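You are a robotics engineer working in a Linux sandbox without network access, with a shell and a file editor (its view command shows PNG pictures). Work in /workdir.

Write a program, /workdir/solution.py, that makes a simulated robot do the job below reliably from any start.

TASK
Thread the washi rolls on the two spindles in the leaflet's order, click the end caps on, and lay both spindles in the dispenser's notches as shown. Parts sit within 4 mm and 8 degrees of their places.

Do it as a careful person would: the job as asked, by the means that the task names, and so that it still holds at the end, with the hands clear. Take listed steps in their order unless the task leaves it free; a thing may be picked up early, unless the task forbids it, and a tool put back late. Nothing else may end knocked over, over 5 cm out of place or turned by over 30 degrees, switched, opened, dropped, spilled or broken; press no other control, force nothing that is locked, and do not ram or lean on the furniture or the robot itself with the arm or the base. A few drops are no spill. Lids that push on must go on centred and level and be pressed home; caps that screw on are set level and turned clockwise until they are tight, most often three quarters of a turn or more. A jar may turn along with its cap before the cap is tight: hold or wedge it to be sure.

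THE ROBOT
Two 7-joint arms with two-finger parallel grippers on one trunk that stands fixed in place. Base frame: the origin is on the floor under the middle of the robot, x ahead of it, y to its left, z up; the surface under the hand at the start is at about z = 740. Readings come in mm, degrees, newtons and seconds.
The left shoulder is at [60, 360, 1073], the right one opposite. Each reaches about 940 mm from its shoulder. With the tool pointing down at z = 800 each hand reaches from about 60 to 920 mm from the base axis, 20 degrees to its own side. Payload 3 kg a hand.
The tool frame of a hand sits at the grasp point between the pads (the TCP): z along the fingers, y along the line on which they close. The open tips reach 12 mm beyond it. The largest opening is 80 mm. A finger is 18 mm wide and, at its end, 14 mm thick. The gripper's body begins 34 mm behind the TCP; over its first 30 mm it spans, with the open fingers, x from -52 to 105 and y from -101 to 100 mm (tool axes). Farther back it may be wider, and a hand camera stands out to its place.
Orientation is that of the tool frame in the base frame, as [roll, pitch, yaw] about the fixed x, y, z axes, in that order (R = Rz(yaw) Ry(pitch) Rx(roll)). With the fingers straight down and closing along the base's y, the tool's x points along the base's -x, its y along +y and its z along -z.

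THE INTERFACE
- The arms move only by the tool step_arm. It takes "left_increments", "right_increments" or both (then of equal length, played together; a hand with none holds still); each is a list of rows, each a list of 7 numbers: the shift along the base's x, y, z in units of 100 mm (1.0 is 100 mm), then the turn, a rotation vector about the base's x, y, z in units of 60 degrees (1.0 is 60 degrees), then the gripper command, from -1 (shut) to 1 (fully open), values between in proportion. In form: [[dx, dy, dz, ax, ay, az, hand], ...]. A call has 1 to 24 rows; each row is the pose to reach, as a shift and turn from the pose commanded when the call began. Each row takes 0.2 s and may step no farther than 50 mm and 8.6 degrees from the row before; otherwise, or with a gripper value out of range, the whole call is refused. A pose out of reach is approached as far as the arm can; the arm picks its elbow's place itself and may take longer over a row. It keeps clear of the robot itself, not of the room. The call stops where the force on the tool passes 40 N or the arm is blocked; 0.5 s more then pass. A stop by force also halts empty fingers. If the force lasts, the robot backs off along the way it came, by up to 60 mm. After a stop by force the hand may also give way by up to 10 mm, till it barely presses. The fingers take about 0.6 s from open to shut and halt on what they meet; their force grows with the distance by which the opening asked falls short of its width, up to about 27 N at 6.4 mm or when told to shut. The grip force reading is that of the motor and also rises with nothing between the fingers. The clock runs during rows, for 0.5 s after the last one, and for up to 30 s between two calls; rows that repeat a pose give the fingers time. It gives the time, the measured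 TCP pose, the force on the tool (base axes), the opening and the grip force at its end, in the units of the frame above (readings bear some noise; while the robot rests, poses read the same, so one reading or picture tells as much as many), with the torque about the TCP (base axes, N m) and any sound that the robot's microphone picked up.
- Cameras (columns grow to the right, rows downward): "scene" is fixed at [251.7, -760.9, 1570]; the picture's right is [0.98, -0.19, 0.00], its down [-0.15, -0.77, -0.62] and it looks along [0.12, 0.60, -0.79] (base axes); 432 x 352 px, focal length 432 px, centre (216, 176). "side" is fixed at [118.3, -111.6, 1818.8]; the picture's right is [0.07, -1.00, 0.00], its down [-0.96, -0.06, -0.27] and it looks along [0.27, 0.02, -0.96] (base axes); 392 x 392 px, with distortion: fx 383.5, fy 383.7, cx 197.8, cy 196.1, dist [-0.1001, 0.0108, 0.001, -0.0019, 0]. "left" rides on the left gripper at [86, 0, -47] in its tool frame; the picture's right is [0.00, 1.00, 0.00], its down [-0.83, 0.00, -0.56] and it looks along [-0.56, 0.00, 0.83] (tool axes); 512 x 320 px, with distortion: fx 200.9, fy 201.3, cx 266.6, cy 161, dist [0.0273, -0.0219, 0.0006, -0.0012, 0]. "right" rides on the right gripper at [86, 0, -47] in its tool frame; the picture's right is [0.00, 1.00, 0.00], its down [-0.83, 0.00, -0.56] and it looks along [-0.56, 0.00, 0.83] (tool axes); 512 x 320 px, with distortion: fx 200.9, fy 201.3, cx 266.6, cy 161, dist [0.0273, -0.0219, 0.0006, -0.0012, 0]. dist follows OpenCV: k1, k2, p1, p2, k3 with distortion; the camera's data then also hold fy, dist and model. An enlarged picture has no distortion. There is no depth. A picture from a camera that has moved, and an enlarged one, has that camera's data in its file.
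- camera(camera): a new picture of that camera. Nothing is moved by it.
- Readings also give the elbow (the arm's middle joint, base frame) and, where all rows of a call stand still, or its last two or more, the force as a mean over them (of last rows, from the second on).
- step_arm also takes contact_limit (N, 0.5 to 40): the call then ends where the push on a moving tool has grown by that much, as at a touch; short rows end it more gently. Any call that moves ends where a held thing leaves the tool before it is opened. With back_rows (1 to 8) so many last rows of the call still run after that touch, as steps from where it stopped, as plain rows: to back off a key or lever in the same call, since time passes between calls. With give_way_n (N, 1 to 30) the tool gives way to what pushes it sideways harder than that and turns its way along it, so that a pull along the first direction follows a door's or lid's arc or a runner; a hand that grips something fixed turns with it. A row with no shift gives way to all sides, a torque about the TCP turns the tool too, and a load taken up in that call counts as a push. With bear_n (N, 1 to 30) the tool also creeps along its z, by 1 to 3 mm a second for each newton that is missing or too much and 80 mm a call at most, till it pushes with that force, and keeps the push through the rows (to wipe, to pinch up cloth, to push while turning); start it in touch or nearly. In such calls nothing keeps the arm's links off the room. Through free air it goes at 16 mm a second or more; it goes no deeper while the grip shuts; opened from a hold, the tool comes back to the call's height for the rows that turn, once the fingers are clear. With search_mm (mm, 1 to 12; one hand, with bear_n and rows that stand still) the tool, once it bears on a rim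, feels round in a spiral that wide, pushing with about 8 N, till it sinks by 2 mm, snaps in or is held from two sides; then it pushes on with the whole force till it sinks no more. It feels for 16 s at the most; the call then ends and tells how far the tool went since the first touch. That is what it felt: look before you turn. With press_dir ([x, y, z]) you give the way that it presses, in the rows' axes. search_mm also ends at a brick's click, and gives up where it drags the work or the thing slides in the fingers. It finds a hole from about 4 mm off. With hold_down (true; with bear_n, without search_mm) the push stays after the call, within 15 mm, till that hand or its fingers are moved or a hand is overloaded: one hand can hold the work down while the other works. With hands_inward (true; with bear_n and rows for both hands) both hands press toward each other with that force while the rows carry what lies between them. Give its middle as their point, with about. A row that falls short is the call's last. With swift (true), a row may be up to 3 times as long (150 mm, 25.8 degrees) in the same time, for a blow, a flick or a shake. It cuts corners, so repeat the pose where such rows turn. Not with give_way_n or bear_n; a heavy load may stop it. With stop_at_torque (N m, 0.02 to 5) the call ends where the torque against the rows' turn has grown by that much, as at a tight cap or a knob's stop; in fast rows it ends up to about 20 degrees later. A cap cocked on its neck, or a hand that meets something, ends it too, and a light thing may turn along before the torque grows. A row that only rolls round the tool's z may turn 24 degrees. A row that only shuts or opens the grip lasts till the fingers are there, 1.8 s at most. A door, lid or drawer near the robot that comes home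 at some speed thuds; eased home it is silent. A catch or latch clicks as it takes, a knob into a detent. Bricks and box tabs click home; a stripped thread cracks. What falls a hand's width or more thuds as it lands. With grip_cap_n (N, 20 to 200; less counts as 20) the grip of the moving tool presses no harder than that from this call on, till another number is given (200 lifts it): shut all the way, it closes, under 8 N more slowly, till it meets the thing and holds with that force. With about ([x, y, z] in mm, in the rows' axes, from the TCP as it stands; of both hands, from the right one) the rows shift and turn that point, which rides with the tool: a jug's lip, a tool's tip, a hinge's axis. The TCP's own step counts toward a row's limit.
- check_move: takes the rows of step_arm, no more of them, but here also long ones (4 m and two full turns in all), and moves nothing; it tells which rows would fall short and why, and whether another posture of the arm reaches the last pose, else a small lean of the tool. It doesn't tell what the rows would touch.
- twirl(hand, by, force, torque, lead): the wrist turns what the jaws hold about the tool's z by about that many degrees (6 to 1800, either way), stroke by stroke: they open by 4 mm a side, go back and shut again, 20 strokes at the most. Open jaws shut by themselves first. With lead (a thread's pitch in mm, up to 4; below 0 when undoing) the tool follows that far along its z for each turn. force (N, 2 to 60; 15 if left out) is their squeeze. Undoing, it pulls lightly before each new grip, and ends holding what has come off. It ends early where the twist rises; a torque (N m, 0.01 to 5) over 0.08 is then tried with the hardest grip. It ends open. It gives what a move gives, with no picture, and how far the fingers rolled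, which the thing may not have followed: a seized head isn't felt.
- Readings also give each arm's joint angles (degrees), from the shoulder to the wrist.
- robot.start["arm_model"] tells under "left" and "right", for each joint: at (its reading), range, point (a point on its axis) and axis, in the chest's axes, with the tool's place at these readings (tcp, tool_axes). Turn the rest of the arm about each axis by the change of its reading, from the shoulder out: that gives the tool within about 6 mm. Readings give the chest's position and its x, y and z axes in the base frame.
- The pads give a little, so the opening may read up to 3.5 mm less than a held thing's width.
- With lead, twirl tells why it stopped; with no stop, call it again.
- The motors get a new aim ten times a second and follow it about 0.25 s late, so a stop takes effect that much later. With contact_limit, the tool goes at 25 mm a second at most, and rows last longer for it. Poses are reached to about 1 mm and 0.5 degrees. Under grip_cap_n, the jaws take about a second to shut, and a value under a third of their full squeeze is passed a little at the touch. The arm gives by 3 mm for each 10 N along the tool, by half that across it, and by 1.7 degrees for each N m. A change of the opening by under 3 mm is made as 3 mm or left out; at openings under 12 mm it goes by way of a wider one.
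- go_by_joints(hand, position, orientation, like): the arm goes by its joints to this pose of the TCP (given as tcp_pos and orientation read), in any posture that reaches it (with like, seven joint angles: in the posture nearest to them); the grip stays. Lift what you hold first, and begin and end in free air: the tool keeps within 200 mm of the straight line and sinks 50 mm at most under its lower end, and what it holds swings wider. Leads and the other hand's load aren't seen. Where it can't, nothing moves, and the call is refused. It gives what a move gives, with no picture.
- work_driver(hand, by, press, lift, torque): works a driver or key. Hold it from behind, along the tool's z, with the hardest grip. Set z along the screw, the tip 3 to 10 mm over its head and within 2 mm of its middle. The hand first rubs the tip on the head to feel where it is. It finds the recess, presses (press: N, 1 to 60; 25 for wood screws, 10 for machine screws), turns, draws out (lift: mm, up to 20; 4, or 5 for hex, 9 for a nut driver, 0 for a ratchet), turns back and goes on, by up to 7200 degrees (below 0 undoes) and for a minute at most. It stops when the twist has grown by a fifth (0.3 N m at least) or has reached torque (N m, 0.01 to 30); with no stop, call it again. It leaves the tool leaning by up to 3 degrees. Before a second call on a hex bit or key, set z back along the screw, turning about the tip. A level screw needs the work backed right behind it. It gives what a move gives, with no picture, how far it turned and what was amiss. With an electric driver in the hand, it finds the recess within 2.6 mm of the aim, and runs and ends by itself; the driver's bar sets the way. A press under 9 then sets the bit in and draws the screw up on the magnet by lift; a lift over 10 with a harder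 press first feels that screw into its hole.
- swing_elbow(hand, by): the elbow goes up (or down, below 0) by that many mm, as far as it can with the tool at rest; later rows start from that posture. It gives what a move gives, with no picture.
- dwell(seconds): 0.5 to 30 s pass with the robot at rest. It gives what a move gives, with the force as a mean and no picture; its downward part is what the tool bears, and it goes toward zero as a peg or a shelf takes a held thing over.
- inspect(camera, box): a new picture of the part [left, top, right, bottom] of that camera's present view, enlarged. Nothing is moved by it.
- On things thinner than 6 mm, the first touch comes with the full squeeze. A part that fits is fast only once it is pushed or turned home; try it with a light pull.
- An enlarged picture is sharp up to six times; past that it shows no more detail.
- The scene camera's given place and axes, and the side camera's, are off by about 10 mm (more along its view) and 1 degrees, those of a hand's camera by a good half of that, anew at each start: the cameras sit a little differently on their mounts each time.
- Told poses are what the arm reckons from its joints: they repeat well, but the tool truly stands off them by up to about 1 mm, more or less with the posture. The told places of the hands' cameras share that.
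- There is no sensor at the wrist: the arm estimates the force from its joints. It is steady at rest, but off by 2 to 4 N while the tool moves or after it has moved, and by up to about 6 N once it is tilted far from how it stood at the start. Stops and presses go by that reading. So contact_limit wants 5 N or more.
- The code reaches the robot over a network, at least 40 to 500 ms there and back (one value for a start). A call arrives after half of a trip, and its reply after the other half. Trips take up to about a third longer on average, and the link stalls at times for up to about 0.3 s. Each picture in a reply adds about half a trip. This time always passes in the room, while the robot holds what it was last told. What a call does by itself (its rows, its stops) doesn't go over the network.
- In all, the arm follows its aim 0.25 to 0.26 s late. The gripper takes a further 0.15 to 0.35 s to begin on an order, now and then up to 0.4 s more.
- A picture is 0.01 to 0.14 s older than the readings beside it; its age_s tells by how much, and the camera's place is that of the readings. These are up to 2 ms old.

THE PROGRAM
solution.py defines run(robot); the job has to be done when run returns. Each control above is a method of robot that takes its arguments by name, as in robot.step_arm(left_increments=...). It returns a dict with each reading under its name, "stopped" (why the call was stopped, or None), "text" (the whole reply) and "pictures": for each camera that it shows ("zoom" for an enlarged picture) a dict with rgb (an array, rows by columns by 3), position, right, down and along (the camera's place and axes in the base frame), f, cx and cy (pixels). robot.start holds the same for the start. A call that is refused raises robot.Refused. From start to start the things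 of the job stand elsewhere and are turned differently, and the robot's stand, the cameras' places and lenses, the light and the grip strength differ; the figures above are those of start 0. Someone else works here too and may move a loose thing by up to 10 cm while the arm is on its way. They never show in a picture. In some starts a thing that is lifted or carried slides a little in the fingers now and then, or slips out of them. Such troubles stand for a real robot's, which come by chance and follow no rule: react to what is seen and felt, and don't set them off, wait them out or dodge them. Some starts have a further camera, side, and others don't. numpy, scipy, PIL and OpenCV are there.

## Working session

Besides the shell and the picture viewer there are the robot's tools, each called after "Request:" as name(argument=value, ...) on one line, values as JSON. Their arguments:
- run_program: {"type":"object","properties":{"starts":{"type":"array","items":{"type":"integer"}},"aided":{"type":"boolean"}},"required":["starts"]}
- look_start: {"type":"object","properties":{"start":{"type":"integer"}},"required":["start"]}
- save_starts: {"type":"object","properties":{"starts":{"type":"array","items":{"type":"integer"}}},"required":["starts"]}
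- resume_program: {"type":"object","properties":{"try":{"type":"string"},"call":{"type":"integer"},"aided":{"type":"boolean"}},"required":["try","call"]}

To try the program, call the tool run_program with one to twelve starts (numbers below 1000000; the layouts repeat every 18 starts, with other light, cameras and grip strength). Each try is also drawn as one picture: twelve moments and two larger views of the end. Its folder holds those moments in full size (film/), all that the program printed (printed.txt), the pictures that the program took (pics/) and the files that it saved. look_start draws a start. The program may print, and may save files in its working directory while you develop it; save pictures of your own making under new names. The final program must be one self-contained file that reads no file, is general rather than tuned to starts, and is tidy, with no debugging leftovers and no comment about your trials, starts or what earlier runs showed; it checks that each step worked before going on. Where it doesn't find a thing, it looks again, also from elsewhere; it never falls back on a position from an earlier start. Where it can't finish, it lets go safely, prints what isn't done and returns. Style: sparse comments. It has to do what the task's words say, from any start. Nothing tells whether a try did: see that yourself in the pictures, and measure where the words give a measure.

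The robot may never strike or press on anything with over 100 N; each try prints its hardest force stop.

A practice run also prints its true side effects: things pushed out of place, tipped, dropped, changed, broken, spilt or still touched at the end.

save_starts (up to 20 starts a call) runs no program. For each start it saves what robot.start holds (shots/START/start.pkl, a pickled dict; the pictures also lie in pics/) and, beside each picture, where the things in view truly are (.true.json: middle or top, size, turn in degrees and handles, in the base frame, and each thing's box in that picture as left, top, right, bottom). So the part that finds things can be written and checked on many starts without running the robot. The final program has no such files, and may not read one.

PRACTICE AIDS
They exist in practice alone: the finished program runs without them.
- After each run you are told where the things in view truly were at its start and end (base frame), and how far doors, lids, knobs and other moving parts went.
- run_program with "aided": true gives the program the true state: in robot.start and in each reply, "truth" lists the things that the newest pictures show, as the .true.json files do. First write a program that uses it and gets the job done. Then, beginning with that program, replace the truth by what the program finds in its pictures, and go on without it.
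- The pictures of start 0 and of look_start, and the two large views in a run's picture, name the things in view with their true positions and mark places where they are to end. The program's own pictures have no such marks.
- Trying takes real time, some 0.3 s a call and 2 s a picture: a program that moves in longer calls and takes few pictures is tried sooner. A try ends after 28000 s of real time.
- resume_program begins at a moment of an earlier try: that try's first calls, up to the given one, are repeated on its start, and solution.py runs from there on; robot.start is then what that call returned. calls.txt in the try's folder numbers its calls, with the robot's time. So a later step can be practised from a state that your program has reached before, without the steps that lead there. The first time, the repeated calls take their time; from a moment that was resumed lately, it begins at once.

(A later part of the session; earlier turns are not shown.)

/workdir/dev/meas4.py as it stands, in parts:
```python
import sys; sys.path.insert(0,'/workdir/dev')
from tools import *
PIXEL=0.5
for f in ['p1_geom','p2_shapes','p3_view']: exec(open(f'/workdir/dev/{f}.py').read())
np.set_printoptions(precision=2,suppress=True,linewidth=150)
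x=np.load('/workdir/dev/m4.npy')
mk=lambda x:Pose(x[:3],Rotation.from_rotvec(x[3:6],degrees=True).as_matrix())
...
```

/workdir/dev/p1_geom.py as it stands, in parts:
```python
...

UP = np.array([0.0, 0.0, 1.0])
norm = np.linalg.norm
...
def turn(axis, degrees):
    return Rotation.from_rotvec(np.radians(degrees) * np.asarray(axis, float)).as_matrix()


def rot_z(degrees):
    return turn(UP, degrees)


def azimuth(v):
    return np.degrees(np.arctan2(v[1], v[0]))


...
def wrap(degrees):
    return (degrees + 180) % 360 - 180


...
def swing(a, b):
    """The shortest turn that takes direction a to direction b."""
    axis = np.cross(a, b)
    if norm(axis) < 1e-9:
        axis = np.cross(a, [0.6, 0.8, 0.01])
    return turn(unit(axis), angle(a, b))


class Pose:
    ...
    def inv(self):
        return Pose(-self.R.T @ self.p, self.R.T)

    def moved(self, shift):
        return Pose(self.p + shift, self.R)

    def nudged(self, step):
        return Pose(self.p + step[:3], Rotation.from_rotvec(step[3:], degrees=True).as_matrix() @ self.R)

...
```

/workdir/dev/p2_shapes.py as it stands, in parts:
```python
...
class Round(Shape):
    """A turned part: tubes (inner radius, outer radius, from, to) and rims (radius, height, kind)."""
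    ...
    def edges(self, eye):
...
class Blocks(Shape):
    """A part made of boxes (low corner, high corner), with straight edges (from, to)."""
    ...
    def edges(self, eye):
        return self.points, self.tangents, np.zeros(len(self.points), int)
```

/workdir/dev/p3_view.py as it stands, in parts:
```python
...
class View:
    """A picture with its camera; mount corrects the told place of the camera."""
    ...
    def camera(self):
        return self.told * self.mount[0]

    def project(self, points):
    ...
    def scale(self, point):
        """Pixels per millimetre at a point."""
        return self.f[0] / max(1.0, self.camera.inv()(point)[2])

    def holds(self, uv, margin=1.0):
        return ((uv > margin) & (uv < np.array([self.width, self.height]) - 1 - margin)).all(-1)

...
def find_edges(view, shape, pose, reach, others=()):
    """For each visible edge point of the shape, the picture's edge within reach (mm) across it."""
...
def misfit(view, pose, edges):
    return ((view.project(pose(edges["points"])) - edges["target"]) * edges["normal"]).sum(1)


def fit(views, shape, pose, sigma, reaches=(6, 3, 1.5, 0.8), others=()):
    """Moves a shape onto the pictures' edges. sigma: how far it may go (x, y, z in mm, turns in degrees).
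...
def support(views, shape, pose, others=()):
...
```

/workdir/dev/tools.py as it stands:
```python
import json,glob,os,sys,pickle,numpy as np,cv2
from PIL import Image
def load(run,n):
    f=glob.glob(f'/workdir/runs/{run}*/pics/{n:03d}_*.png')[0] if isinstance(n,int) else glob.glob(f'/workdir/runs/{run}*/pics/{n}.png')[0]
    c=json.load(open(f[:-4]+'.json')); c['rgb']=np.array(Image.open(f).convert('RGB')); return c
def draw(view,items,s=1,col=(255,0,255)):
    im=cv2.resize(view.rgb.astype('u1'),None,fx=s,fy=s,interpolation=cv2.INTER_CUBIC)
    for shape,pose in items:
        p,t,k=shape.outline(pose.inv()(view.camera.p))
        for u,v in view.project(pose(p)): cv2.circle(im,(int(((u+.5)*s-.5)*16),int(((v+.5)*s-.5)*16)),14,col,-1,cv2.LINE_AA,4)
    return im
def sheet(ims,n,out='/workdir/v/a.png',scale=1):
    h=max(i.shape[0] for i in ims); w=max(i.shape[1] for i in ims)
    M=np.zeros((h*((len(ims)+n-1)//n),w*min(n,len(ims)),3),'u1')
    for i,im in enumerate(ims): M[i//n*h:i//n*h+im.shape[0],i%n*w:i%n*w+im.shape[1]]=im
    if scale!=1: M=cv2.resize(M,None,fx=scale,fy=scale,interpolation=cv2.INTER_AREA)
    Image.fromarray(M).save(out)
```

View /workdir/v/a.png

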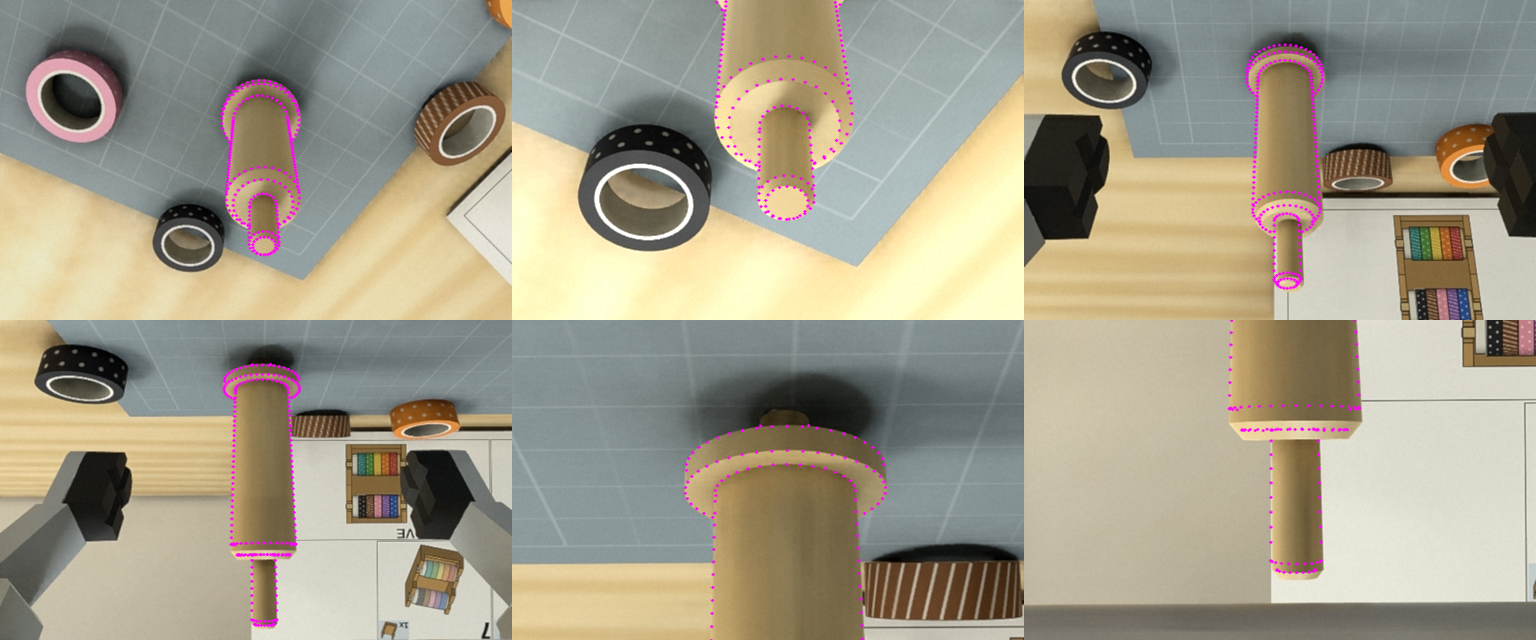

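```bash
cd /workdir; cat > dev/meas5.py <<'E'
import sys; sys.path.insert(0,'/workdir/dev')
from tools import *
PIXEL=0.5
for f in ['p1_geom','p2_shapes','p3_view']: exec(open(f'/workdir/dev/{f}.py').read())
np.set_printoptions(precision=2,suppress=True,linewidth=150)
x=np.load('/workdir/dev/m4.npy')
mk=lambda x:Pose(x[:3],Rotation.from_rotvec(x[3:6],degrees=True).as_matrix())
mount=[mk(x)]
def roll(q): return Round([(q[0],q[3],0,q[2])],[(q[0],q[2],1),(q[1],q[2],-1),(q[3],q[2],0),(q[3],0,0)])
def stand(q): return Round([(q[0],q[1],0,q[2])],[(q[0],q[2],0),(q[1],q[2],0),(q[1],0,0)])
def spin(q):
    rp,rf,f1,rb,b1,rc,c1,p1,rt,t1=q
    return Round([(0,rp,0,12),(0,rf,12,f1),(0,rb,f1,b1),(0,rc,b1,c1),(0,rp,c1,p1),(0,rt,p1,t1)],[(rf,12,0),(rf,f1,0),(rb,f1,0),(rb,b1,0),(rc,c1,0),(rp,c1,0),(rp,p1,0),(rt,t1,0)])
def disp(q):
    X,Y,t,hb,hl,hh,nl,nh,yl,yh,w,cw,ch,hr,tr,ys=q
    prof=[(-Y,0),(-Y,hl),(yl-w-cw,hl),(yl-w,hl-ch),(yl-w,nl),(yl+w,nl),(yl+w,hl-ch),(yl+w+cw,hl),(ys,hl),(ys,hh),(yh-w-cw,hh),(yh-w,hh-ch),(yh-w,nh),(yh+w,nh),(yh+w,hh-ch),(yh+w+cw,hh),(Y,hh),(Y,0)]
    B=[((-X,-Y,0),(X,Y,hb)),((-X,-Y,0),(X,-Y+tr,hr))];L=[]
    for a,b in[(-X,t-X),(X-t,X)]:
        for y0,y1,z in[(-Y,ys,nl),(ys,Y,nh),(-Y,yl-w,hl-ch),(yl+w,ys,hl-ch),(ys,yh-w,hh-ch),(yh+w,Y,hh-ch),(-Y,yl-w-cw,hl),(yl+w+cw,ys,hl),(ys,yh-w-cw,hh),(yh+w+cw,Y,hh)]: B.append(((a,y0,0),(b,y1,z)))
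        for xx in(a,b): L+=[((xx,*p),(xx,*r)) for p,r in zip(prof,prof[1:])]
        L+=[((a,*p),(b,*p)) for p in prof[1:-1]]
    L+=[((-X,-Y,0),(-X,Y,0)),((X,-Y,0),(X,Y,0)),((-X,Y,0),(X,Y,0)),((-X,-Y,0),(X,-Y,0)),((t-X,Y,hb),(X-t,Y,hb)),((t-X,-Y,hr),(X-t,-Y,hr)),((t-X,tr-Y,hr),(X-t,tr-Y,hr)),((t-X,tr-Y,hb),(t-X,Y,hb)),((X-t,tr-Y,hb),(X-t,Y,hb))]
    return Blocks(B,L)
V=lambda r,ns:[View(load(r,n),mount) for n in ns]
O=[dict(f=roll,q=[15.3,17,15,22.5],p=Pose(x[6:9]),v=V('004',[6,9,13,16,20,23,27,30,34])+V('003',[20])),
   dict(f=stand,q=[5.5,19,12],p=Pose(x[9:12]),v=V('004',[5,8,12,15,19,22,26,29,33])),
   dict(f=stand,q=[5.3,20,10],p=Pose([315.2,-370.2,751]),v=V('004',[62,64])+V('003',[15])),
   dict(f=spin,q=[5,20,17,14,90.6,11.2,94.5,116,3.8,117.6],p=Pose([516.8,-401.3,750.6]),v=V('004',[50,51,54,55,57,58])+V('003',[6,8,9,10])),
   dict(f=disp,q=[57.5,75,10,11,56,81,39,64,-38,42,5.7,4,6.5,30,7,2],p=Pose([512,-86,749],rot_z(77)),v=V('004',[37,40,42,44,47])+V('003',[23,25]))]
for o in O: o['q']=np.array(o['q'],float); o['d']=np.zeros((len(o['v']),3))
fs=1.0
for it,reach in enumerate([4,3,2,1.5,1,1,.8]):
    # linearised joint problem
    cols=7; idx=[]
    for o in O: idx.append(cols); cols+=6+len(o['q'])+3*len(o['v'])
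    A=[];b=[];W=[]
    for o,c0 in zip(O,idx):
        sh=o['f'](o['q'])
        for j,v in enumerate(o['v']):
            pose=o['p'].moved(o['d'][j]); e=find_edges(v,sh,pose,reach); m=misfit(v,pose,e); J=np.zeros((len(m),cols))
            eye=pose.inv()(v.camera.p); P0=sh.edges(eye)[0]; ii=np.array([np.argmin(norm(P0-p,axis=1)) for p in e['points']])
            m0=mount[0]
            for k in range(6):
                mount[0]=m0*mk(np.eye(6)[k]*.01); J[:,k]=(misfit(v,pose,e)-m)/.01; mount[0]=m0
                J[:,c0+k]=(misfit(v,pose.nudged(np.eye(6)[k]*.01),e)-m)/.01
            v.f*=1.0001; J[:,6]=(misfit(v,pose,e)-m)/.0001; v.f/=1.0001
            for k in range(len(o['q'])):
                for sg in(1e-4,-1e-4):
                    P1=o['f'](o['q']+np.eye(len(o['q']))[k]*sg).edges(eye)[0]
                    if len(P1)==len(P0): J[:,c0+6+k]=(misfit(v,pose,dict(e,points=P1[ii]))-m)/sg; break
            c=c0+6+len(o['q'])+3*j; J[:,c:c+3]=J[:,c0:c0+3]
            A.append(J);b.append(m);W.append(e['weight'])
    A=np.vstack(A);b=np.concatenate(b);W=np.concatenate(W)
    pr=np.full(cols,1e-3); cur=np.zeros(cols); pr[6]=float(sys.argv[1]); cur[6]=fs-1
    for o,c0 in zip(O,idx):
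        c=c0+6+len(o['q']); pr[c:c+o['d'].size]=1/.25; cur[c:c+o['d'].size]=o['d'].ravel(); pr[c0+3:c0+5]=3; pr[c0+5]=.1; pr[c0+6:c]=.3
    s=np.zeros(cols)
    for k in range(5):
        w=W/(1+((b+A@s)/(max(.6,reach*.6)))**2)**2/1.0
        s=np.linalg.solve(A.T@(w[:,None]*A)+np.diag(pr**2),-A.T@(w*b)-pr**2*cur)
    mount[0]=mount[0]*mk(s[:6]); fs*=1+s[6]
    for o,c0 in zip(O,idx):
        o['p']=o['p'].nudged(s[c0:c0+6]); n=len(o['q']); o['q']+=s[c0+6:c0+6+n]; o['d']+=s[c0+6+n:c0+6+n+o['d'].size].reshape(-1,3)
        for v in o['v']: v.f*=1+s[6]
print(mount[0].p,Rotation.from_matrix(mount[0].R).as_rotvec(degrees=True),fs)
for o in O: print(o['p'].p,o['p'].axis*57,round(azimuth(o['p'].R[:,0]),2),o['q'],o['d'].std(0),np.array([support([v],o['f'](o['q']),o['p'].moved(d)) for v,d in zip(o['v'],o['d'])]))
o=O[4];ims=[draw(v,[(disp(o['q']),o['p'].moved(d))],2)[:,200:900] for v,d in zip(o['v'],o['d'])]
sheet([ims[i] for i in(0,2,3,6)],2)
E
python3 dev/meas5.py 1; python3 dev/meas5.py 100000
```

```text
[ -3.55   0.53 -13.16] [-0.2   0.28 -0.05] 0.9996096403131802
[ 334.88 -130.96  749.89] [-0.   -0.01 57.  ] 0.01 [14.94 16.51 15.02 21.99] [0.18 0.13 0.15] [0.91 0.92 0.91 0.91 0.93 0.94 0.93 0.92 0.95 0.89]
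[ 407.2  -194.56  749.69] [ 0.04 -0.13 57.  ] 0.07 [ 5.47 18.94 11.71] [0.13 0.15 0.06] [0.8  0.81 0.81 0.88 0.91 0.77 0.83 0.82 0.76]
[ 315.27 -369.95  750.3 ] [-0.04 -0.01 57.  ] 0.0 [ 5.27 20.01 10.02] [0.07 0.11 0.06] [0.94 0.89 0.94]
[ 517.27 -401.32  749.68] [-0.04  0.01 57.  ] -0.01 [  5.02  20.02  17.07  14.01  90.99  10.96  94.03 115.81   3.79 117.02] [0.1  0.27 0.08] [0.75 0.81 0.84 0.82 0.72 0.75 0.81 0.83 0.86 0.83]
[512.4  -86.3  751.06] [-0.03 -0.   57.  ] 76.93 [ 57.96  75.25  10.    11.8   55.56  79.82  38.59  62.86 -37.25  43.17   5.6    3.99   5.98  30.45   7.28   3.04] [0.28 0.33 0.18] [0.81 0.82 0.81 0.82 0.82 0.79 0.71]
[ -3.54   0.52 -13.22] [-0.2   0.28 -0.05] 0.9999999841354845
[ 334.89 -130.96  749.88] [-0.01 -0.   57.  ] -0.01 [14.94 16.51 15.01 21.99] [0.17 0.13 0.15] [0.91 0.92 0.91 0.91 0.93 0.94 0.93 0.92 0.95 0.89]
[ 407.2  -194.55  749.68] [ 0.03 -0.13 57.  ] 0.07 [ 5.46 18.94 11.71] [0.13 0.15 0.06] [0.8  0.81 0.81 0.88 0.91 0.77 0.83 0.82 0.76]
[ 315.27 -369.95  750.29] [-0.04 -0.01 57.  ] 0.0 [ 5.27 20.01 10.02] [0.07 0.11 0.05] [0.94 0.89 0.94]
[ 517.27 -401.32  749.67] [-0.04  0.01 57.  ] -0.01 [  5.02  20.02  17.07  14.01  90.99  10.96  94.03 115.81   3.79 117.03] [0.1  0.27 0.08] [0.75 0.81 0.84 0.82 0.72 0.75 0.81 0.83 0.86 0.83]
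[512.41 -86.3  751.06] [-0.03 -0.   57.  ] 76.93 [ 57.96  75.24  10.    11.79  55.54  79.81  38.58  62.85 -37.25  43.17   5.6    3.99   5.97  30.43   7.28   3.04] [0.28 0.33 0.18] [0.81 0.82 0.81 0.82 0.81 0.79 0.71]
```

View /workdir/v/a.png

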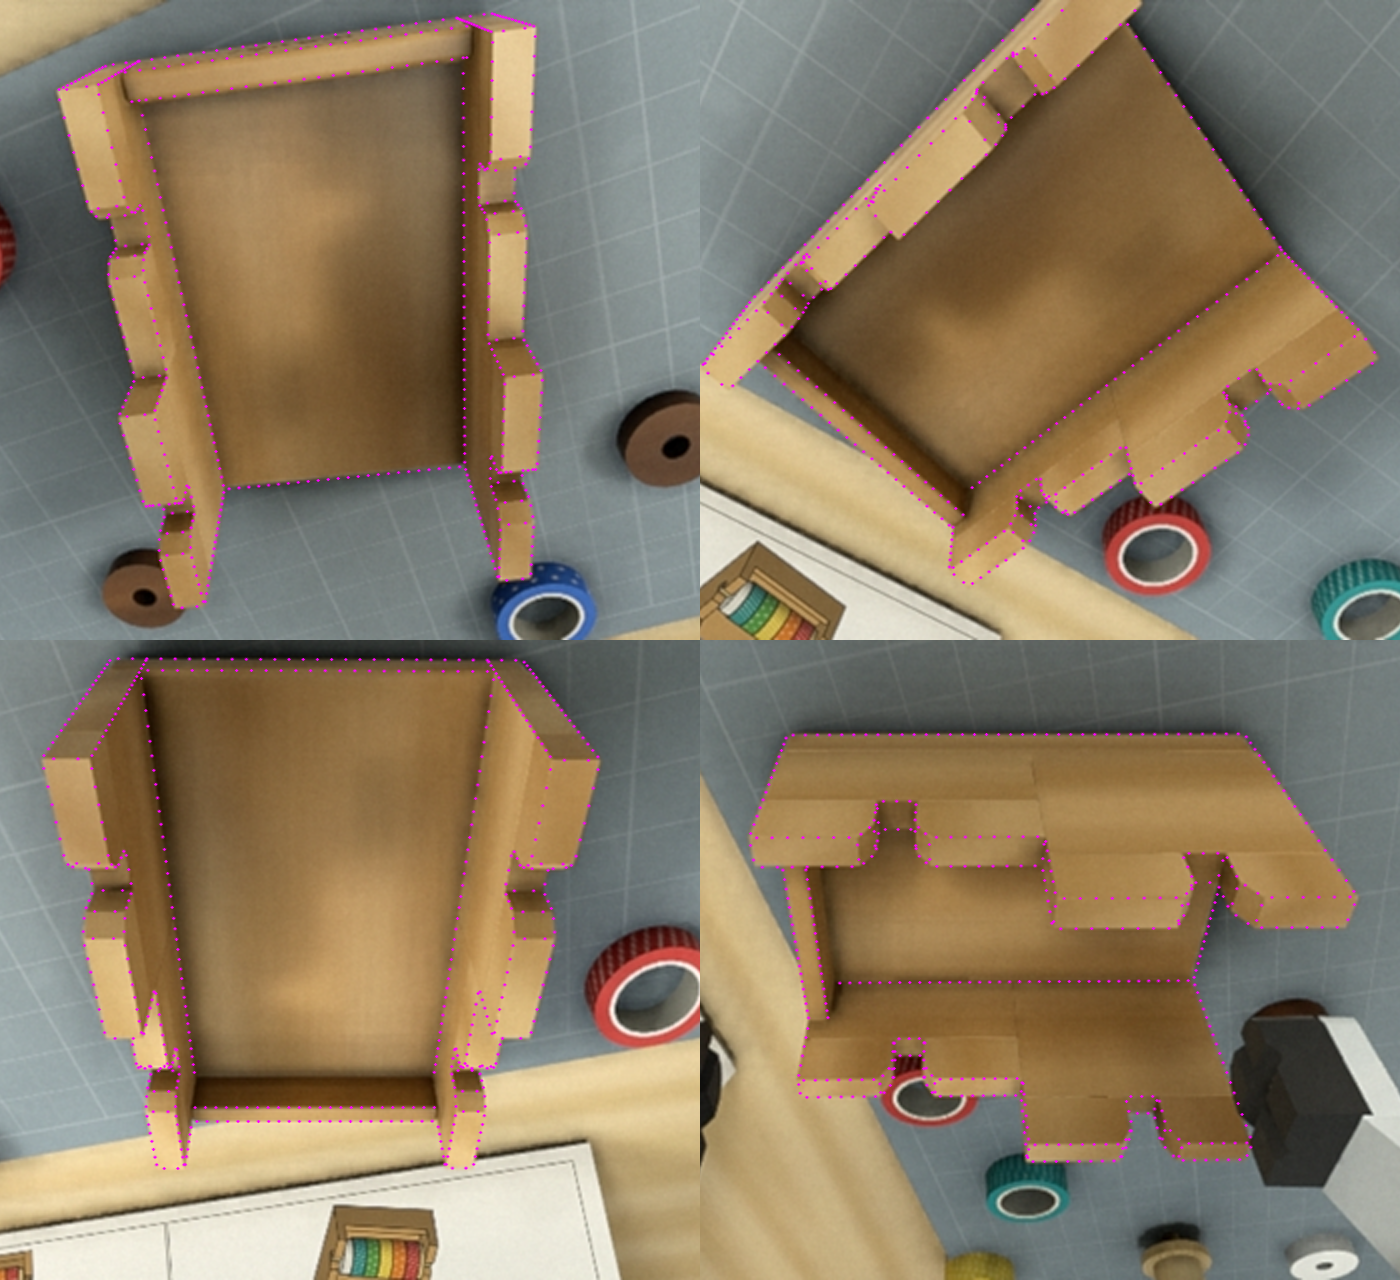

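```bash
cd /workdir; cat > dev/p4_parts.py <<'E'

# ---------------------------------------------------------------- the kit

ORDER = (("red", "orange", "yellow", "green", "teal"), ("blue", "purple", "pink", "brown", "black"))
ROLL = Round([(15, 22, 0, 15)], [(14.95, 15, 1), (16.5, 15, -1), (22, 15, 0), (22, 0, 0), (14.95, 0, 1), (16.5, 0, -1)])
CAP = Round([(5.3, 20, 0, 10)], [(5.3, 10, 0), (20, 10, 0), (20, 0, 0), (5.3, 0, 0)])
SOCKET = Round([(5.5, 19, 0, 11.7)], [(5.5, 11.7, 0), (18.95, 11.7, 0), (18.95, 0, 0)])
SPINDLE = Round([(0, 5, 0, 12), (0, 20, 12, 17), (0, 14, 17, 91), (0, 11, 91, 94), (0, 5, 94, 115.8), (0, 3.8, 115.8, 117)],
                [(20, 12, 0), (20, 17, 0), (14, 17, 0), (14, 91, 0), (11, 94, 0), (5, 94, 0), (5, 115.8, 0), (3.8, 117, 0)])
FLANGE_TOP, SHOULDER, BALANCE = 17.0, 94.0, 58.0
NOTCHES = ((0, -37.0, 45.5), (0, 43.0, 69.8))


def dispenser_shape():
    x, y, wall, floor, rail, step = 57.7, 75.0, 10.0, 13.6, 32.3, 3.0
    boxes, side = [((-x, -y, 0), (x, y, floor)), ((-x, -y, 0), (x, 7.3 - y, rail))], [(-y, 1.5)]
    for (_, c, h), y0, y1 in zip(NOTCHES, (-y, step), (step, y)):
        top = h + 11.9
        side += [(y0, top), (c - 9.6, top), (c - 5.6, top - 6), (c - 5.6, h - 5), (c + 5.6, h - 5),
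                 (c + 5.6, top - 6), (c + 9.6, top), (y1, top)]
        for a, b, z in ((y0, y1, h - 5), (y0, c - 5.6, top - 6), (c + 5.6, y1, top - 6), (y0, c - 9.6, top), (c + 9.6, y1, top)):
            boxes += [((-x, a, 0), (wall - x, b, z)), ((x - wall, a, 0), (x, b, z))]
    side.append((y, 1.5))
    lines = [((-x, *p), (x, *p)) for p in (side[0], side[-1])]
    lines += [((wall - x, *p), (x - wall, *p)) for p in ((y, floor), (-y, rail), (7.3 - y, rail))]
    for s in (-1, 1):
        outer, inner = s * x, s * (x - wall)
        lines += [((e, *p), (e, *q)) for e in (outer, inner) for p, q in zip(side, side[1:])]
        lines += [((outer, *p), (inner, *p)) for p in side[1:-1]]
        lines += [((outer, *side[0]), (outer, *side[-1])), ((inner, 7.3 - y, floor), (inner, y, floor))]
    return Blocks(boxes, lines)


DISPENSER = dispenser_shape()


def gripper_boxes(width):
    w = width / 2
    boxes = [((-20, -102, -112), (20, 102, -35)), ((-53, -16, -86), (-29, 16, -44)), ((72, -15, -84), (112, 15, -46)),
             ((20, -7, -100), (75, 7, -66)), ((-45, -45, -260), (45, 45, -108))]
    for s in (-1, 1):
        for x, y0, y1, z0, z1 in ((9.5, 0, 15.5, -6.5, 12), (10.5, 8, 21, -15, -6.5), (11.5, 10, 27, -35, -15)):
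            boxes.append(((-x, min(s * (w + y0), s * (w + y1)), z0), (x, max(s * (w + y0), s * (w + y1)), z1)))
    return boxes

E
cat > dev/p5_arm.py <<'E'

# ---------------------------------------------------------------- arms

def tool_down(side, pitch=0.0):
    """Fingers down, the camera toward the azimuth side; pitch raises the camera."""
    return rot_z(side) @ turn([0, 1, 0], -pitch) @ np.diag([1.0, -1.0, -1.0])


class Kinematics:
    """Tells the elbow-up posture of an arm for a tool pose."""

    def __init__(self, model, chest):
        self.at, self.range = np.array(model["at"]), np.array(model["range"])
        self.points, self.axes = chest(model["point"]), np.array(model["axis"]) @ chest.R.T
        self.axes /= norm(self.axes, axis=1, keepdims=True)
        self.tool = chest * Pose(model["tcp"], Rotation.from_matrix(np.array(model["tool_axes"]).T).as_matrix())
        self.shoulder = self.points[0]
        self.signs = np.sign(self.axes[[0, 6], 2])

    def forward(self, joints):
        turns = Rotation.from_rotvec(self.axes * (joints - self.at)[:, None], degrees=True).as_matrix()
        R, p, points, axes = np.eye(3), np.zeros(3), [], []
        for point, axis, T in zip(self.points, self.axes, turns):
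            points.append(R @ point + p)
            axes.append(R @ axis)
            p, R = points[-1] - R @ T @ point, R @ T
        return Pose(p, R) * self.tool, np.array(points), np.array(axes)

    def posture(self, pose):
        """Joint angles, or None where the pose is out of easy reach."""
        out = azimuth(pose.p - 210 * pose.axis - self.shoulder)
        joints = np.array([self.signs[0] * out, 5, 0, 120, 0, 55, self.signs[1] * (azimuth(-pose.R[:, 0]) - out)])
        free = [0, 1, 3, 4, 5, 6]
        for _ in range(25):
            tool, points, axes = self.forward(joints)
            error = np.r_[pose.p - tool.p, 300 * Rotation.from_matrix(pose.R @ tool.R.T).as_rotvec()]
            if norm(error) < 1:
                joints[6] = self.range[6].mean() + wrap(joints[6] - self.range[6].mean())
                margin = np.array([10, 10, 0, 5, 30, 10, 14])
                inside = (joints > self.range[:, 0] + margin) & (joints < self.range[:, 1] - margin)
                return joints if inside.all() and joints[3] > 42 and joints[5] > 12 else None
            J = np.c_[np.cross(axes, tool.p - points), 300 * axes][free].T
            step = np.degrees(np.linalg.solve(J.T @ J + 150 * np.eye(6), J.T @ error))
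            joints[free] += step * min(1, 25 / abs(step).max())
        return None


class Hand:
    def __init__(self, rig, name):
        self.rig, self.name = rig, name
        start = rig.robot.start
        chest = Pose(start["chest position"], np.array(start["chest axes"]).T)
        self.arm = Kinematics(start["arm_model"][name], chest)
        self.lens = View(start["pictures"][name])
        self.lens.told = self.pose.inv() * self.lens.told
        self.mount = self.lens.mount
        self.opening = 80.0

    def reading(self, key):
        return np.array(self.rig.reply[f"{self.name}_{key}"], float)

    @property
    def pose(self):
        return Pose(self.reading("tcp_pos"), Rotation.from_euler("xyz", self.reading("orientation"), degrees=True).as_matrix())

    @property
    def width(self):
        return float(self.reading("grip_width"))

    def play(self, poses, **options):
        now = self.pose
        rows = [[*(q.p - now.p) / 100, *Rotation.from_matrix(q.R @ now.R.T).as_rotvec(degrees=True) / 60,
                 self.opening / 40 - 1] for q in poses]
        rows = [[float(v) for v in row] for row in rows]
        return self.rig.call("step_arm", **{f"{self.name}_increments": rows}, **options)["stopped"]

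    def follow(self, waypoints, pace=44.0, **options):
        """Straight from pose to pose, at most pace mm a row. Gives the reason of a stop."""
        waypoints = list(waypoints)
        for _ in range(12):
            start = last = self.pose
            rows = []
            while waypoints and len(rows) < 24:
                shift = waypoints[0].p - last.p
                spin = Rotation.from_matrix(waypoints[0].R @ last.R.T).as_rotvec(degrees=True)
                n = max(1, int(np.ceil(max(norm(shift) / pace, norm(spin) / 8.2) - 1e-6)))
                last = last.nudged(np.r_[shift, spin] / n)
                rows.append(last)
                if n == 1:
                    waypoints.pop(0)
                if Rotation.from_matrix(last.R @ start.R.T).magnitude() > 2.9:
                    break
            stopped = self.play(rows, **options)
            if stopped or not waypoints:
                return stopped
        return "out of reach"

    def move(self, pose, pace=44.0, **options):
        return self.follow([pose], pace, **options)

    def settle(self, pose, within=0.3):
        """Takes out what a move has left of its error."""
        for _ in range(3):
            if norm(self.pose.p - pose.p) < within and Rotation.from_matrix(pose.R @ self.pose.R.T).magnitude() < 0.004:
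                break
            self.move(pose, 10)

    def grip(self, opening):
        self.opening = float(np.clip(opening, 0, 80))
        return self.play([self.pose] * 3)

    def blockers(self):
        return [(Blocks(gripper_boxes(self.width)[5:] + gripper_boxes(self.width)[:1]), self.pose)]

    def picture(self):
        return View(self.rig.call("camera", camera=self.name)["pictures"][self.name], self.mount, self.blockers())

    def zoom(self, points, margin):
        """An enlarged picture of these points with a margin (mm) round them, or None if they're out of view."""
        local = self.pose.inv()(np.atleast_2d(points))
        uv = self.lens.project(local)
        if not self.lens.holds(uv.mean(0)) or (self.lens.camera.inv()(local)[:, 2] < 15).any():
            return None
        pad = np.array([[margin * self.lens.scale(q)] for q in local])
        pad = pad * (1 + (((uv - self.lens.centre) / self.lens.f) ** 2)) ** 0.5
        size = np.array([self.lens.width, self.lens.height])
        low, high = np.clip((uv - pad).min(0), 0, size), np.clip((uv + pad).max(0), 0, size)
        half = size * min(0.49, max(1 / 12, *((high - low) / size / 2)))
        middle = np.clip((low + high) / 2, half, size - half)
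        box = [int(round(v)) for v in (*(middle - half), *(middle + half))]
        return View(self.rig.call("inspect", camera=self.name, box=box)["pictures"]["zoom"], self.mount, self.blockers())


class Rig:
    def __init__(self, robot):
        self.robot, self.reply = robot, robot.start
        self.hands = [Hand(self, "left"), Hand(self, "right")]

    def call(self, control, **arguments):
        reply = getattr(self.robot, control)(**arguments)
        if "time_s" in reply:
            self.reply = reply
        return reply

E
cat > dev/dbg.py <<'E'

np.set_printoptions(precision=2, suppress=True, linewidth=170)
_call = Rig.call
def _logged(self, control, **a):
    r = _call(self, control, **a)
    self.n = getattr(self, 'n', 0) + 1
    if 'time_s' in r:
        h = a.get('hand') or ('left' if 'left_increments' in a else 'right')
        extra = {k: v for k, v in r.items() if not k.startswith(('left', 'right', 'chest')) and k not in ('text', 'pictures', 'time_s', 'stopped', 'truth')}
        print(f"   #{self.n} {control[:4]} {h[0]} t{r['time_s']:.0f} {r[h+'_tcp_pos']} {r[h+'_orientation']} F{r[h+'_force']} w{r[h+'_grip_width']} J{[int(j) for j in r[h+'_joint angles']]}", r['stopped'] or '', extra or '')
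    elif control != 'check_move':
        print(f"   #{self.n} {control} {a}")
    return r
Rig.call = _logged
E
cat > dev/t1.py <<'E'
def run(robot):
    rig=Rig(robot); L,H=rig.hands
    H.mount[0]=Pose([-3.54,.52,-13.22],Rotation.from_rotvec([-.2,.28,-.05],degrees=True).as_matrix())
    L.move(Pose([430,450,1130],tool_down(180)))
    Z=749.7
    def up(z): H.move(Pose([*H.pose.p[:2],z],H.pose.R))
    def inhand(shape,guess,sig=(3,1,3,5,5,5)):
        v=H.zoom(guess([[0,0,0],[0,0,shape.length]]),shape.radius+6)
        p,s=fit([v],shape,guess,sig,(4,2,1,.8)); print('inhand',(H.pose.inv()*p).p,H.pose.R.T@p.axis*57,s); return H.pose.inv()*p
    sp=Pose([517.3,-401.3,Z]); st=Pose([407.2,-194.55,Z])
    H.opening=50
    H.move(Pose(sp([0,0,160]),tool_down(180)))
    g=Pose(sp([0,0,86]),tool_down(180))
    H.move(g.moved([0,0,35])); H.settle(g.moved([0,0,35])); H.move(g,10); H.settle(g); H.grip(0); print(rig.reply['text'])
    rel=H.pose.inv()*sp
    up(Z+86+60); rel=inhand(SPINDLE,H.pose*rel)
    def hold(rel,target): 
        now=H.pose*rel; R=swing(now.axis,target.axis)@H.pose.R
        return Pose(target.p-R@rel.p,R)
    H.move(hold(rel,st.moved([0,0,60]))); H.move(hold(rel,st.moved([0,0,18])))
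    rel=inhand(SPINDLE,H.pose*rel)
    v=H.zoom(st.p,30); s2,s=fit([v],SOCKET,st,(3,3,1,.3,.3,1),(2,1,.8),[(SPINDLE,H.pose*rel)]); print(s2.p,s)
    H.move(hold(rel,s2.moved([0,0,15])));H.settle(hold(rel,s2.moved([0,0,15])))
    H.move(hold(rel,s2.moved([0,0,-1])),3,contact_limit=8); print((H.pose*rel).p)
    H.grip(50); up(Z+160)
    sp=st
    for i,(P,yaw,pitch) in enumerate([([334.9,-131,Z],235,0),([429,-441,Z],180,0),([519,-498,Z],180,20),([596,-285,Z],180,0)]):
        o=Pose(P); H.opening=62
        H.move(Pose(o([0,0,160]),tool_down(yaw,pitch)))
        v=H.zoom(o.p,35); o,s=fit([v],ROLL,o,(5,5,1,.5,.5,1)); print('roll',o.p,s)
        R=tool_down(yaw,pitch); g=Pose(o([0,0,10.5+pitch*.13])-3*R[:,2],R)
        H.move(g.moved([0,0,25])); H.move(g,10); H.grip(0); rel=H.pose.inv()*o
        up(Z+150); H.move(Pose(sp([0,0,150]),tool_down(180,pitch)))
        rel=inhand(ROLL,H.pose*rel)
        v=H.zoom(sp([[0,0,117],[0,0,10]]),24); sp,s=fit([v],SPINDLE,sp,(1,1,1,1,1,1),(2,1,.8),[(ROLL,H.pose*rel)]+[(ROLL,sp.moved([0,0,17+15*k])) for k in range(i)]); print('sp',sp.p,sp([0,0,117]),s)
        H.move(hold(rel,sp*Pose([0,0,100])),20); H.settle(hold(rel,sp*Pose([0,0,100])))
        H.move(hold(rel,sp*Pose([0,0,72])),5,contact_limit=8)
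        H.grip(60); up(Z+150)
        o=sp*Pose([0,0,17+15*i]); v=H.zoom(o.p,45); o,s=fit([v],ROLL,o,(2,2,3,2,2,1),(3,2,1,.8),[(SPINDLE,sp)]); print('seat',sp.inv()(o.p),s)
    o=Pose([315.3,-370,Z]); R=tool_down(178,20); print(H.arm.posture(Pose(o.p,R)),H.arm.posture(H.pose))
    H.move(Pose(o([0,0,160]),R))
    v=H.zoom(o.p,35); o,s=fit([v],CAP,o,(5,5,1,.5,.5,1)); print('cap',o.p,s)
    g=Pose(o([0,0,13])-3*R[:,2],R)
    H.move(g.moved([0,0,25])); H.move(g,10); H.grip(0); rel=H.pose.inv()*o
    up(Z+150); H.move(Pose(sp([0,0,150]),tool_down(180,20)))
    rel=inhand(CAP,H.pose*rel)
    v=H.zoom(sp([[0,0,117],[0,0,80]]),24); sp,s=fit([v],SPINDLE,sp,(1,1,1,1,1,1),(2,1,.8),[(CAP,H.pose*rel)]+[(ROLL,sp.moved([0,0,17+15*k])) for k in range(4)]); print('sp',sp.p,sp([0,0,117]),s)
    H.move(hold(rel,sp*Pose([0,0,120])),20); H.settle(hold(rel,sp*Pose([0,0,120])))
    H.move(hold(rel,sp*Pose([0,0,93])),3,contact_limit=8); print(sp.inv()((H.pose*rel).p))
    for k in range(8):
        H.move(H.pose.moved([0,0,-1.5]),3); print(sp.inv()((H.pose*rel).p))
        if H.reading('force')[2]>28: break
    rel=inhand(CAP,H.pose*rel); print(sp.inv()((H.pose*rel).p))
    H.grip(60); up(Z+150)
    o=sp*Pose([0,0,94]); v=H.zoom(o.p,45); o,s=fit([v],CAP,o,(2,2,3,2,2,1),(3,2,1,.8),[(SPINDLE,sp)]); print('seat',sp.inv()(o.p),s)
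E
cat > build.sh <<'E'
#!/bin/bash
# usage: build.sh extra files...
cd /workdir/dev
cat p1_geom.py p2_shapes.py p3_view.py p4_parts.py p5_arm.py "$@" > ../solution.py
python3 -m py_compile ../solution.py
E
chmod +x build.sh; sed -i 's/^UP = np.array(\[0.0, 0.0, 1.0\])/UP = np.array([0.0, 0.0, 1.0])\nPIXEL = 0.5/' dev/p1_geom.py; ./build.sh dbg.py t1.py
```

```text
(no output)
```

Request:
run_program(starts=[0])

```text
start 0: the program ran to its end; ended at 115 s after 112 calls; force stops 2, the hardest at 493 N; side effects: none; picture: runs/005_start0/film.png
truly, at the start (base frame, mm): washi tape dispenser middle [513.0, -86.0, 790.0], turned 77.0 degrees; wooden spindle middle [471.0, 221.0, 807.0], turned -151.0 degrees; red washi roll middle [572.0, 28.0, 756.0], turned -89.0 degrees; orange washi roll middle [597.0, -285.0, 756.0], turned 57.0 degrees; yellow washi roll middle [592.0, 235.0, 756.0], turned -48.0 degrees; green washi roll middle [309.0, 263.0, 756.0], turned 110.0 degrees; teal washi roll middle [544.0, 131.0, 756.0], turned -161.0 degrees; wooden spindle middle [518.0, -402.0, 807.0], turned 41.0 degrees; blue washi roll middle [336.0, -131.0, 756.0], turned -47.0 degrees; purple washi roll middle [327.0, 160.0, 756.0], turned 95.0 degrees; pink washi roll middle [430.0, -441.0, 756.0], turned -152.0 degrees; brown washi roll middle [616.0, -356.0, 754.0], turned 19.0 degrees; black washi roll middle [520.0, -498.0, 756.0], turned 159.0 degrees; white end cap middle [382.0, 262.0, 754.0], turned -34.0 degrees; white end cap middle [316.0, -370.0, 754.0], turned -67.0 degrees; washi dispenser leaflet middle [758.0, -200.0, 873.0], turned -90.0 degrees
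truly, at the end (base frame, mm): washi tape dispenser middle [513.0, -86.0, 790.0], turned 77.0 degrees; wooden spindle middle [471.0, 221.0, 807.0], turned -151.0 degrees; red washi roll middle [572.0, 28.0, 756.0], turned -89.0 degrees; orange washi roll middle [409.0, -195.0, 803.0], turned 56.0 degrees; yellow washi roll middle [592.0, 235.0, 756.0], turned -48.0 degrees; green washi roll middle [309.0, 263.0, 756.0], turned 110.0 degrees; teal washi roll middle [544.0, 131.0, 756.0], turned -161.0 degrees; wooden spindle middle [408.0, -195.0, 807.0], turned 41.0 degrees; blue washi roll middle [336.0, -131.0, 756.0], turned -47.0 degrees; purple washi roll middle [327.0, 160.0, 756.0], turned 95.0 degrees; pink washi roll middle [409.0, -195.0, 773.0], turned -154.0 degrees; brown washi roll middle [616.0, -356.0, 754.0], turned 19.0 degrees; black washi roll middle [409.0, -194.0, 788.0], turned 158.0 degrees; white end cap middle [382.0, 262.0, 754.0], turned -34.0 degrees; white end cap middle [408.0, -195.0, 848.0], turned -70.0 degrees; washi dispenser project board middle [453.0, -80.0, 750.0], turned -90.0 degrees
, 48, 14] stopped in row 9 (right hand): the force on the tool changed by as much as was asked; the commanded pose now lies on the row's line, as far along as the tool got {'stops so far': '2, the hardest at 493 N', 'stopped in row 9 (right hand)': "the force on the tool changed by as much as was asked; the commanded pose now lies on the row's line, as far along as the tool got"}
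[ 0.63 -0.03 95.18]
   #101 step r t107 [407.7, -194.3, 860.8] [-179.6, -19.8, 179.7] F[0.5, 0.7, 8.1] w38.2 J[34, 5, -11, 146, 11, 48, 14]  {'stops so far': '2, the hardest at 493 N'}
[ 0.56  0.47 94.98]
   #102 step r t107 [407.4, -194.7, 860.8] [-179.6, -19.8, 179.8] F[1.7, 0.5, 10.3] w38.2 J[34, 5, -11, 146, 11, 47, 14]  {'stops so far': '2, the hardest at 493 N'}
[ 0.26  0.07 94.97]
   #103 step r t108 [408.1, -194.6, 860.7] [-179.6, -19.8, 179.8] F[0.5, 0.4, 13.6] w38.2 J[34, 5, -11, 146, 11, 47, 14]  {'stops so far': '2, the hardest at 493 N'}
[ 0.96  0.17 94.88]
   #104 step r t109 [407.9, -194.6, 859.7] [-179.7, -19.8, 179.9] F[0.2, 1.6, 15.9] w38.2 J[34, 5, -11, 146, 11, 47, 14]  {'heard': 'snap', 'stops so far': '2, the hardest at 493 N'}
[ 0.76  0.2  93.88]
   #105 step r t110 [408.1, -194.4, 859.6] [-179.7, -19.7, 179.9] F[-0.1, 1.5, 17.8] w38.2 J[34, 5, -11, 146, 11, 47, 14]  {'stops so far': '2, the hardest at 493 N'}
[ 0.99  0.4  93.78]
   #106 step r t111 [408.1, -194.2, 858.2] [-179.8, -19.7, 180.0] F[1.1, 2.8, 16.8] w38.0 J[34, 5, -11, 146, 11, 47, 13]  {'stops so far': '2, the hardest at 493 N'}
[ 0.99  0.63 92.38]
   #107 step r t111 [408.5, -194.1, 857.9] [-179.7, -19.7, 179.8] F[0.2, 2.3, 20.0] w37.5 J[34, 5, -11, 146, 11, 47, 13]  {'stops so far': '2, the hardest at 493 N'}
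[ 1.39  0.7  92.08]
   #108 step r t112 [408.8, -193.9, 857.5] [-179.7, -19.7, 179.8] F[-1.0, 1.4, 25.8] w37.5 J[34, 5, -11, 146, 11, 47, 14]  {'stops so far': '2, the hardest at 493 N'}
[ 1.69  0.9  91.68]
   #109 inspect {'camera': 'right', 'box': [184, 182, 360, 292]}
inhand [-4.1   0.27 13.31] [ 18.7   -0.09 -53.85] 0.6902501482799338
[ 1.05  0.59 93.92]
   #110 step r t114 [408.6, -193.9, 857.7] [-179.7, -19.7, 179.8] F[1.7, 0.3, 1.2] w59.6 J[34, 5, -11, 146, 11, 47, 14]  {'stops so far': '2, the hardest at 493 N'}
   #111 step r t115 [406.7, -195.3, 890.4] [-179.7, -20.2, 179.8] F[0.8, 1.0, 0.6] w59.6 J[34, 0, -11, 145, 9, 52, 15]  {'stops so far': '2, the hardest at 493 N'}
   #112 inspect {'camera': 'right', 'box': [170, 142, 372, 268]}
seat [-0.51  0.57 95.52] 0.786845157792589
```

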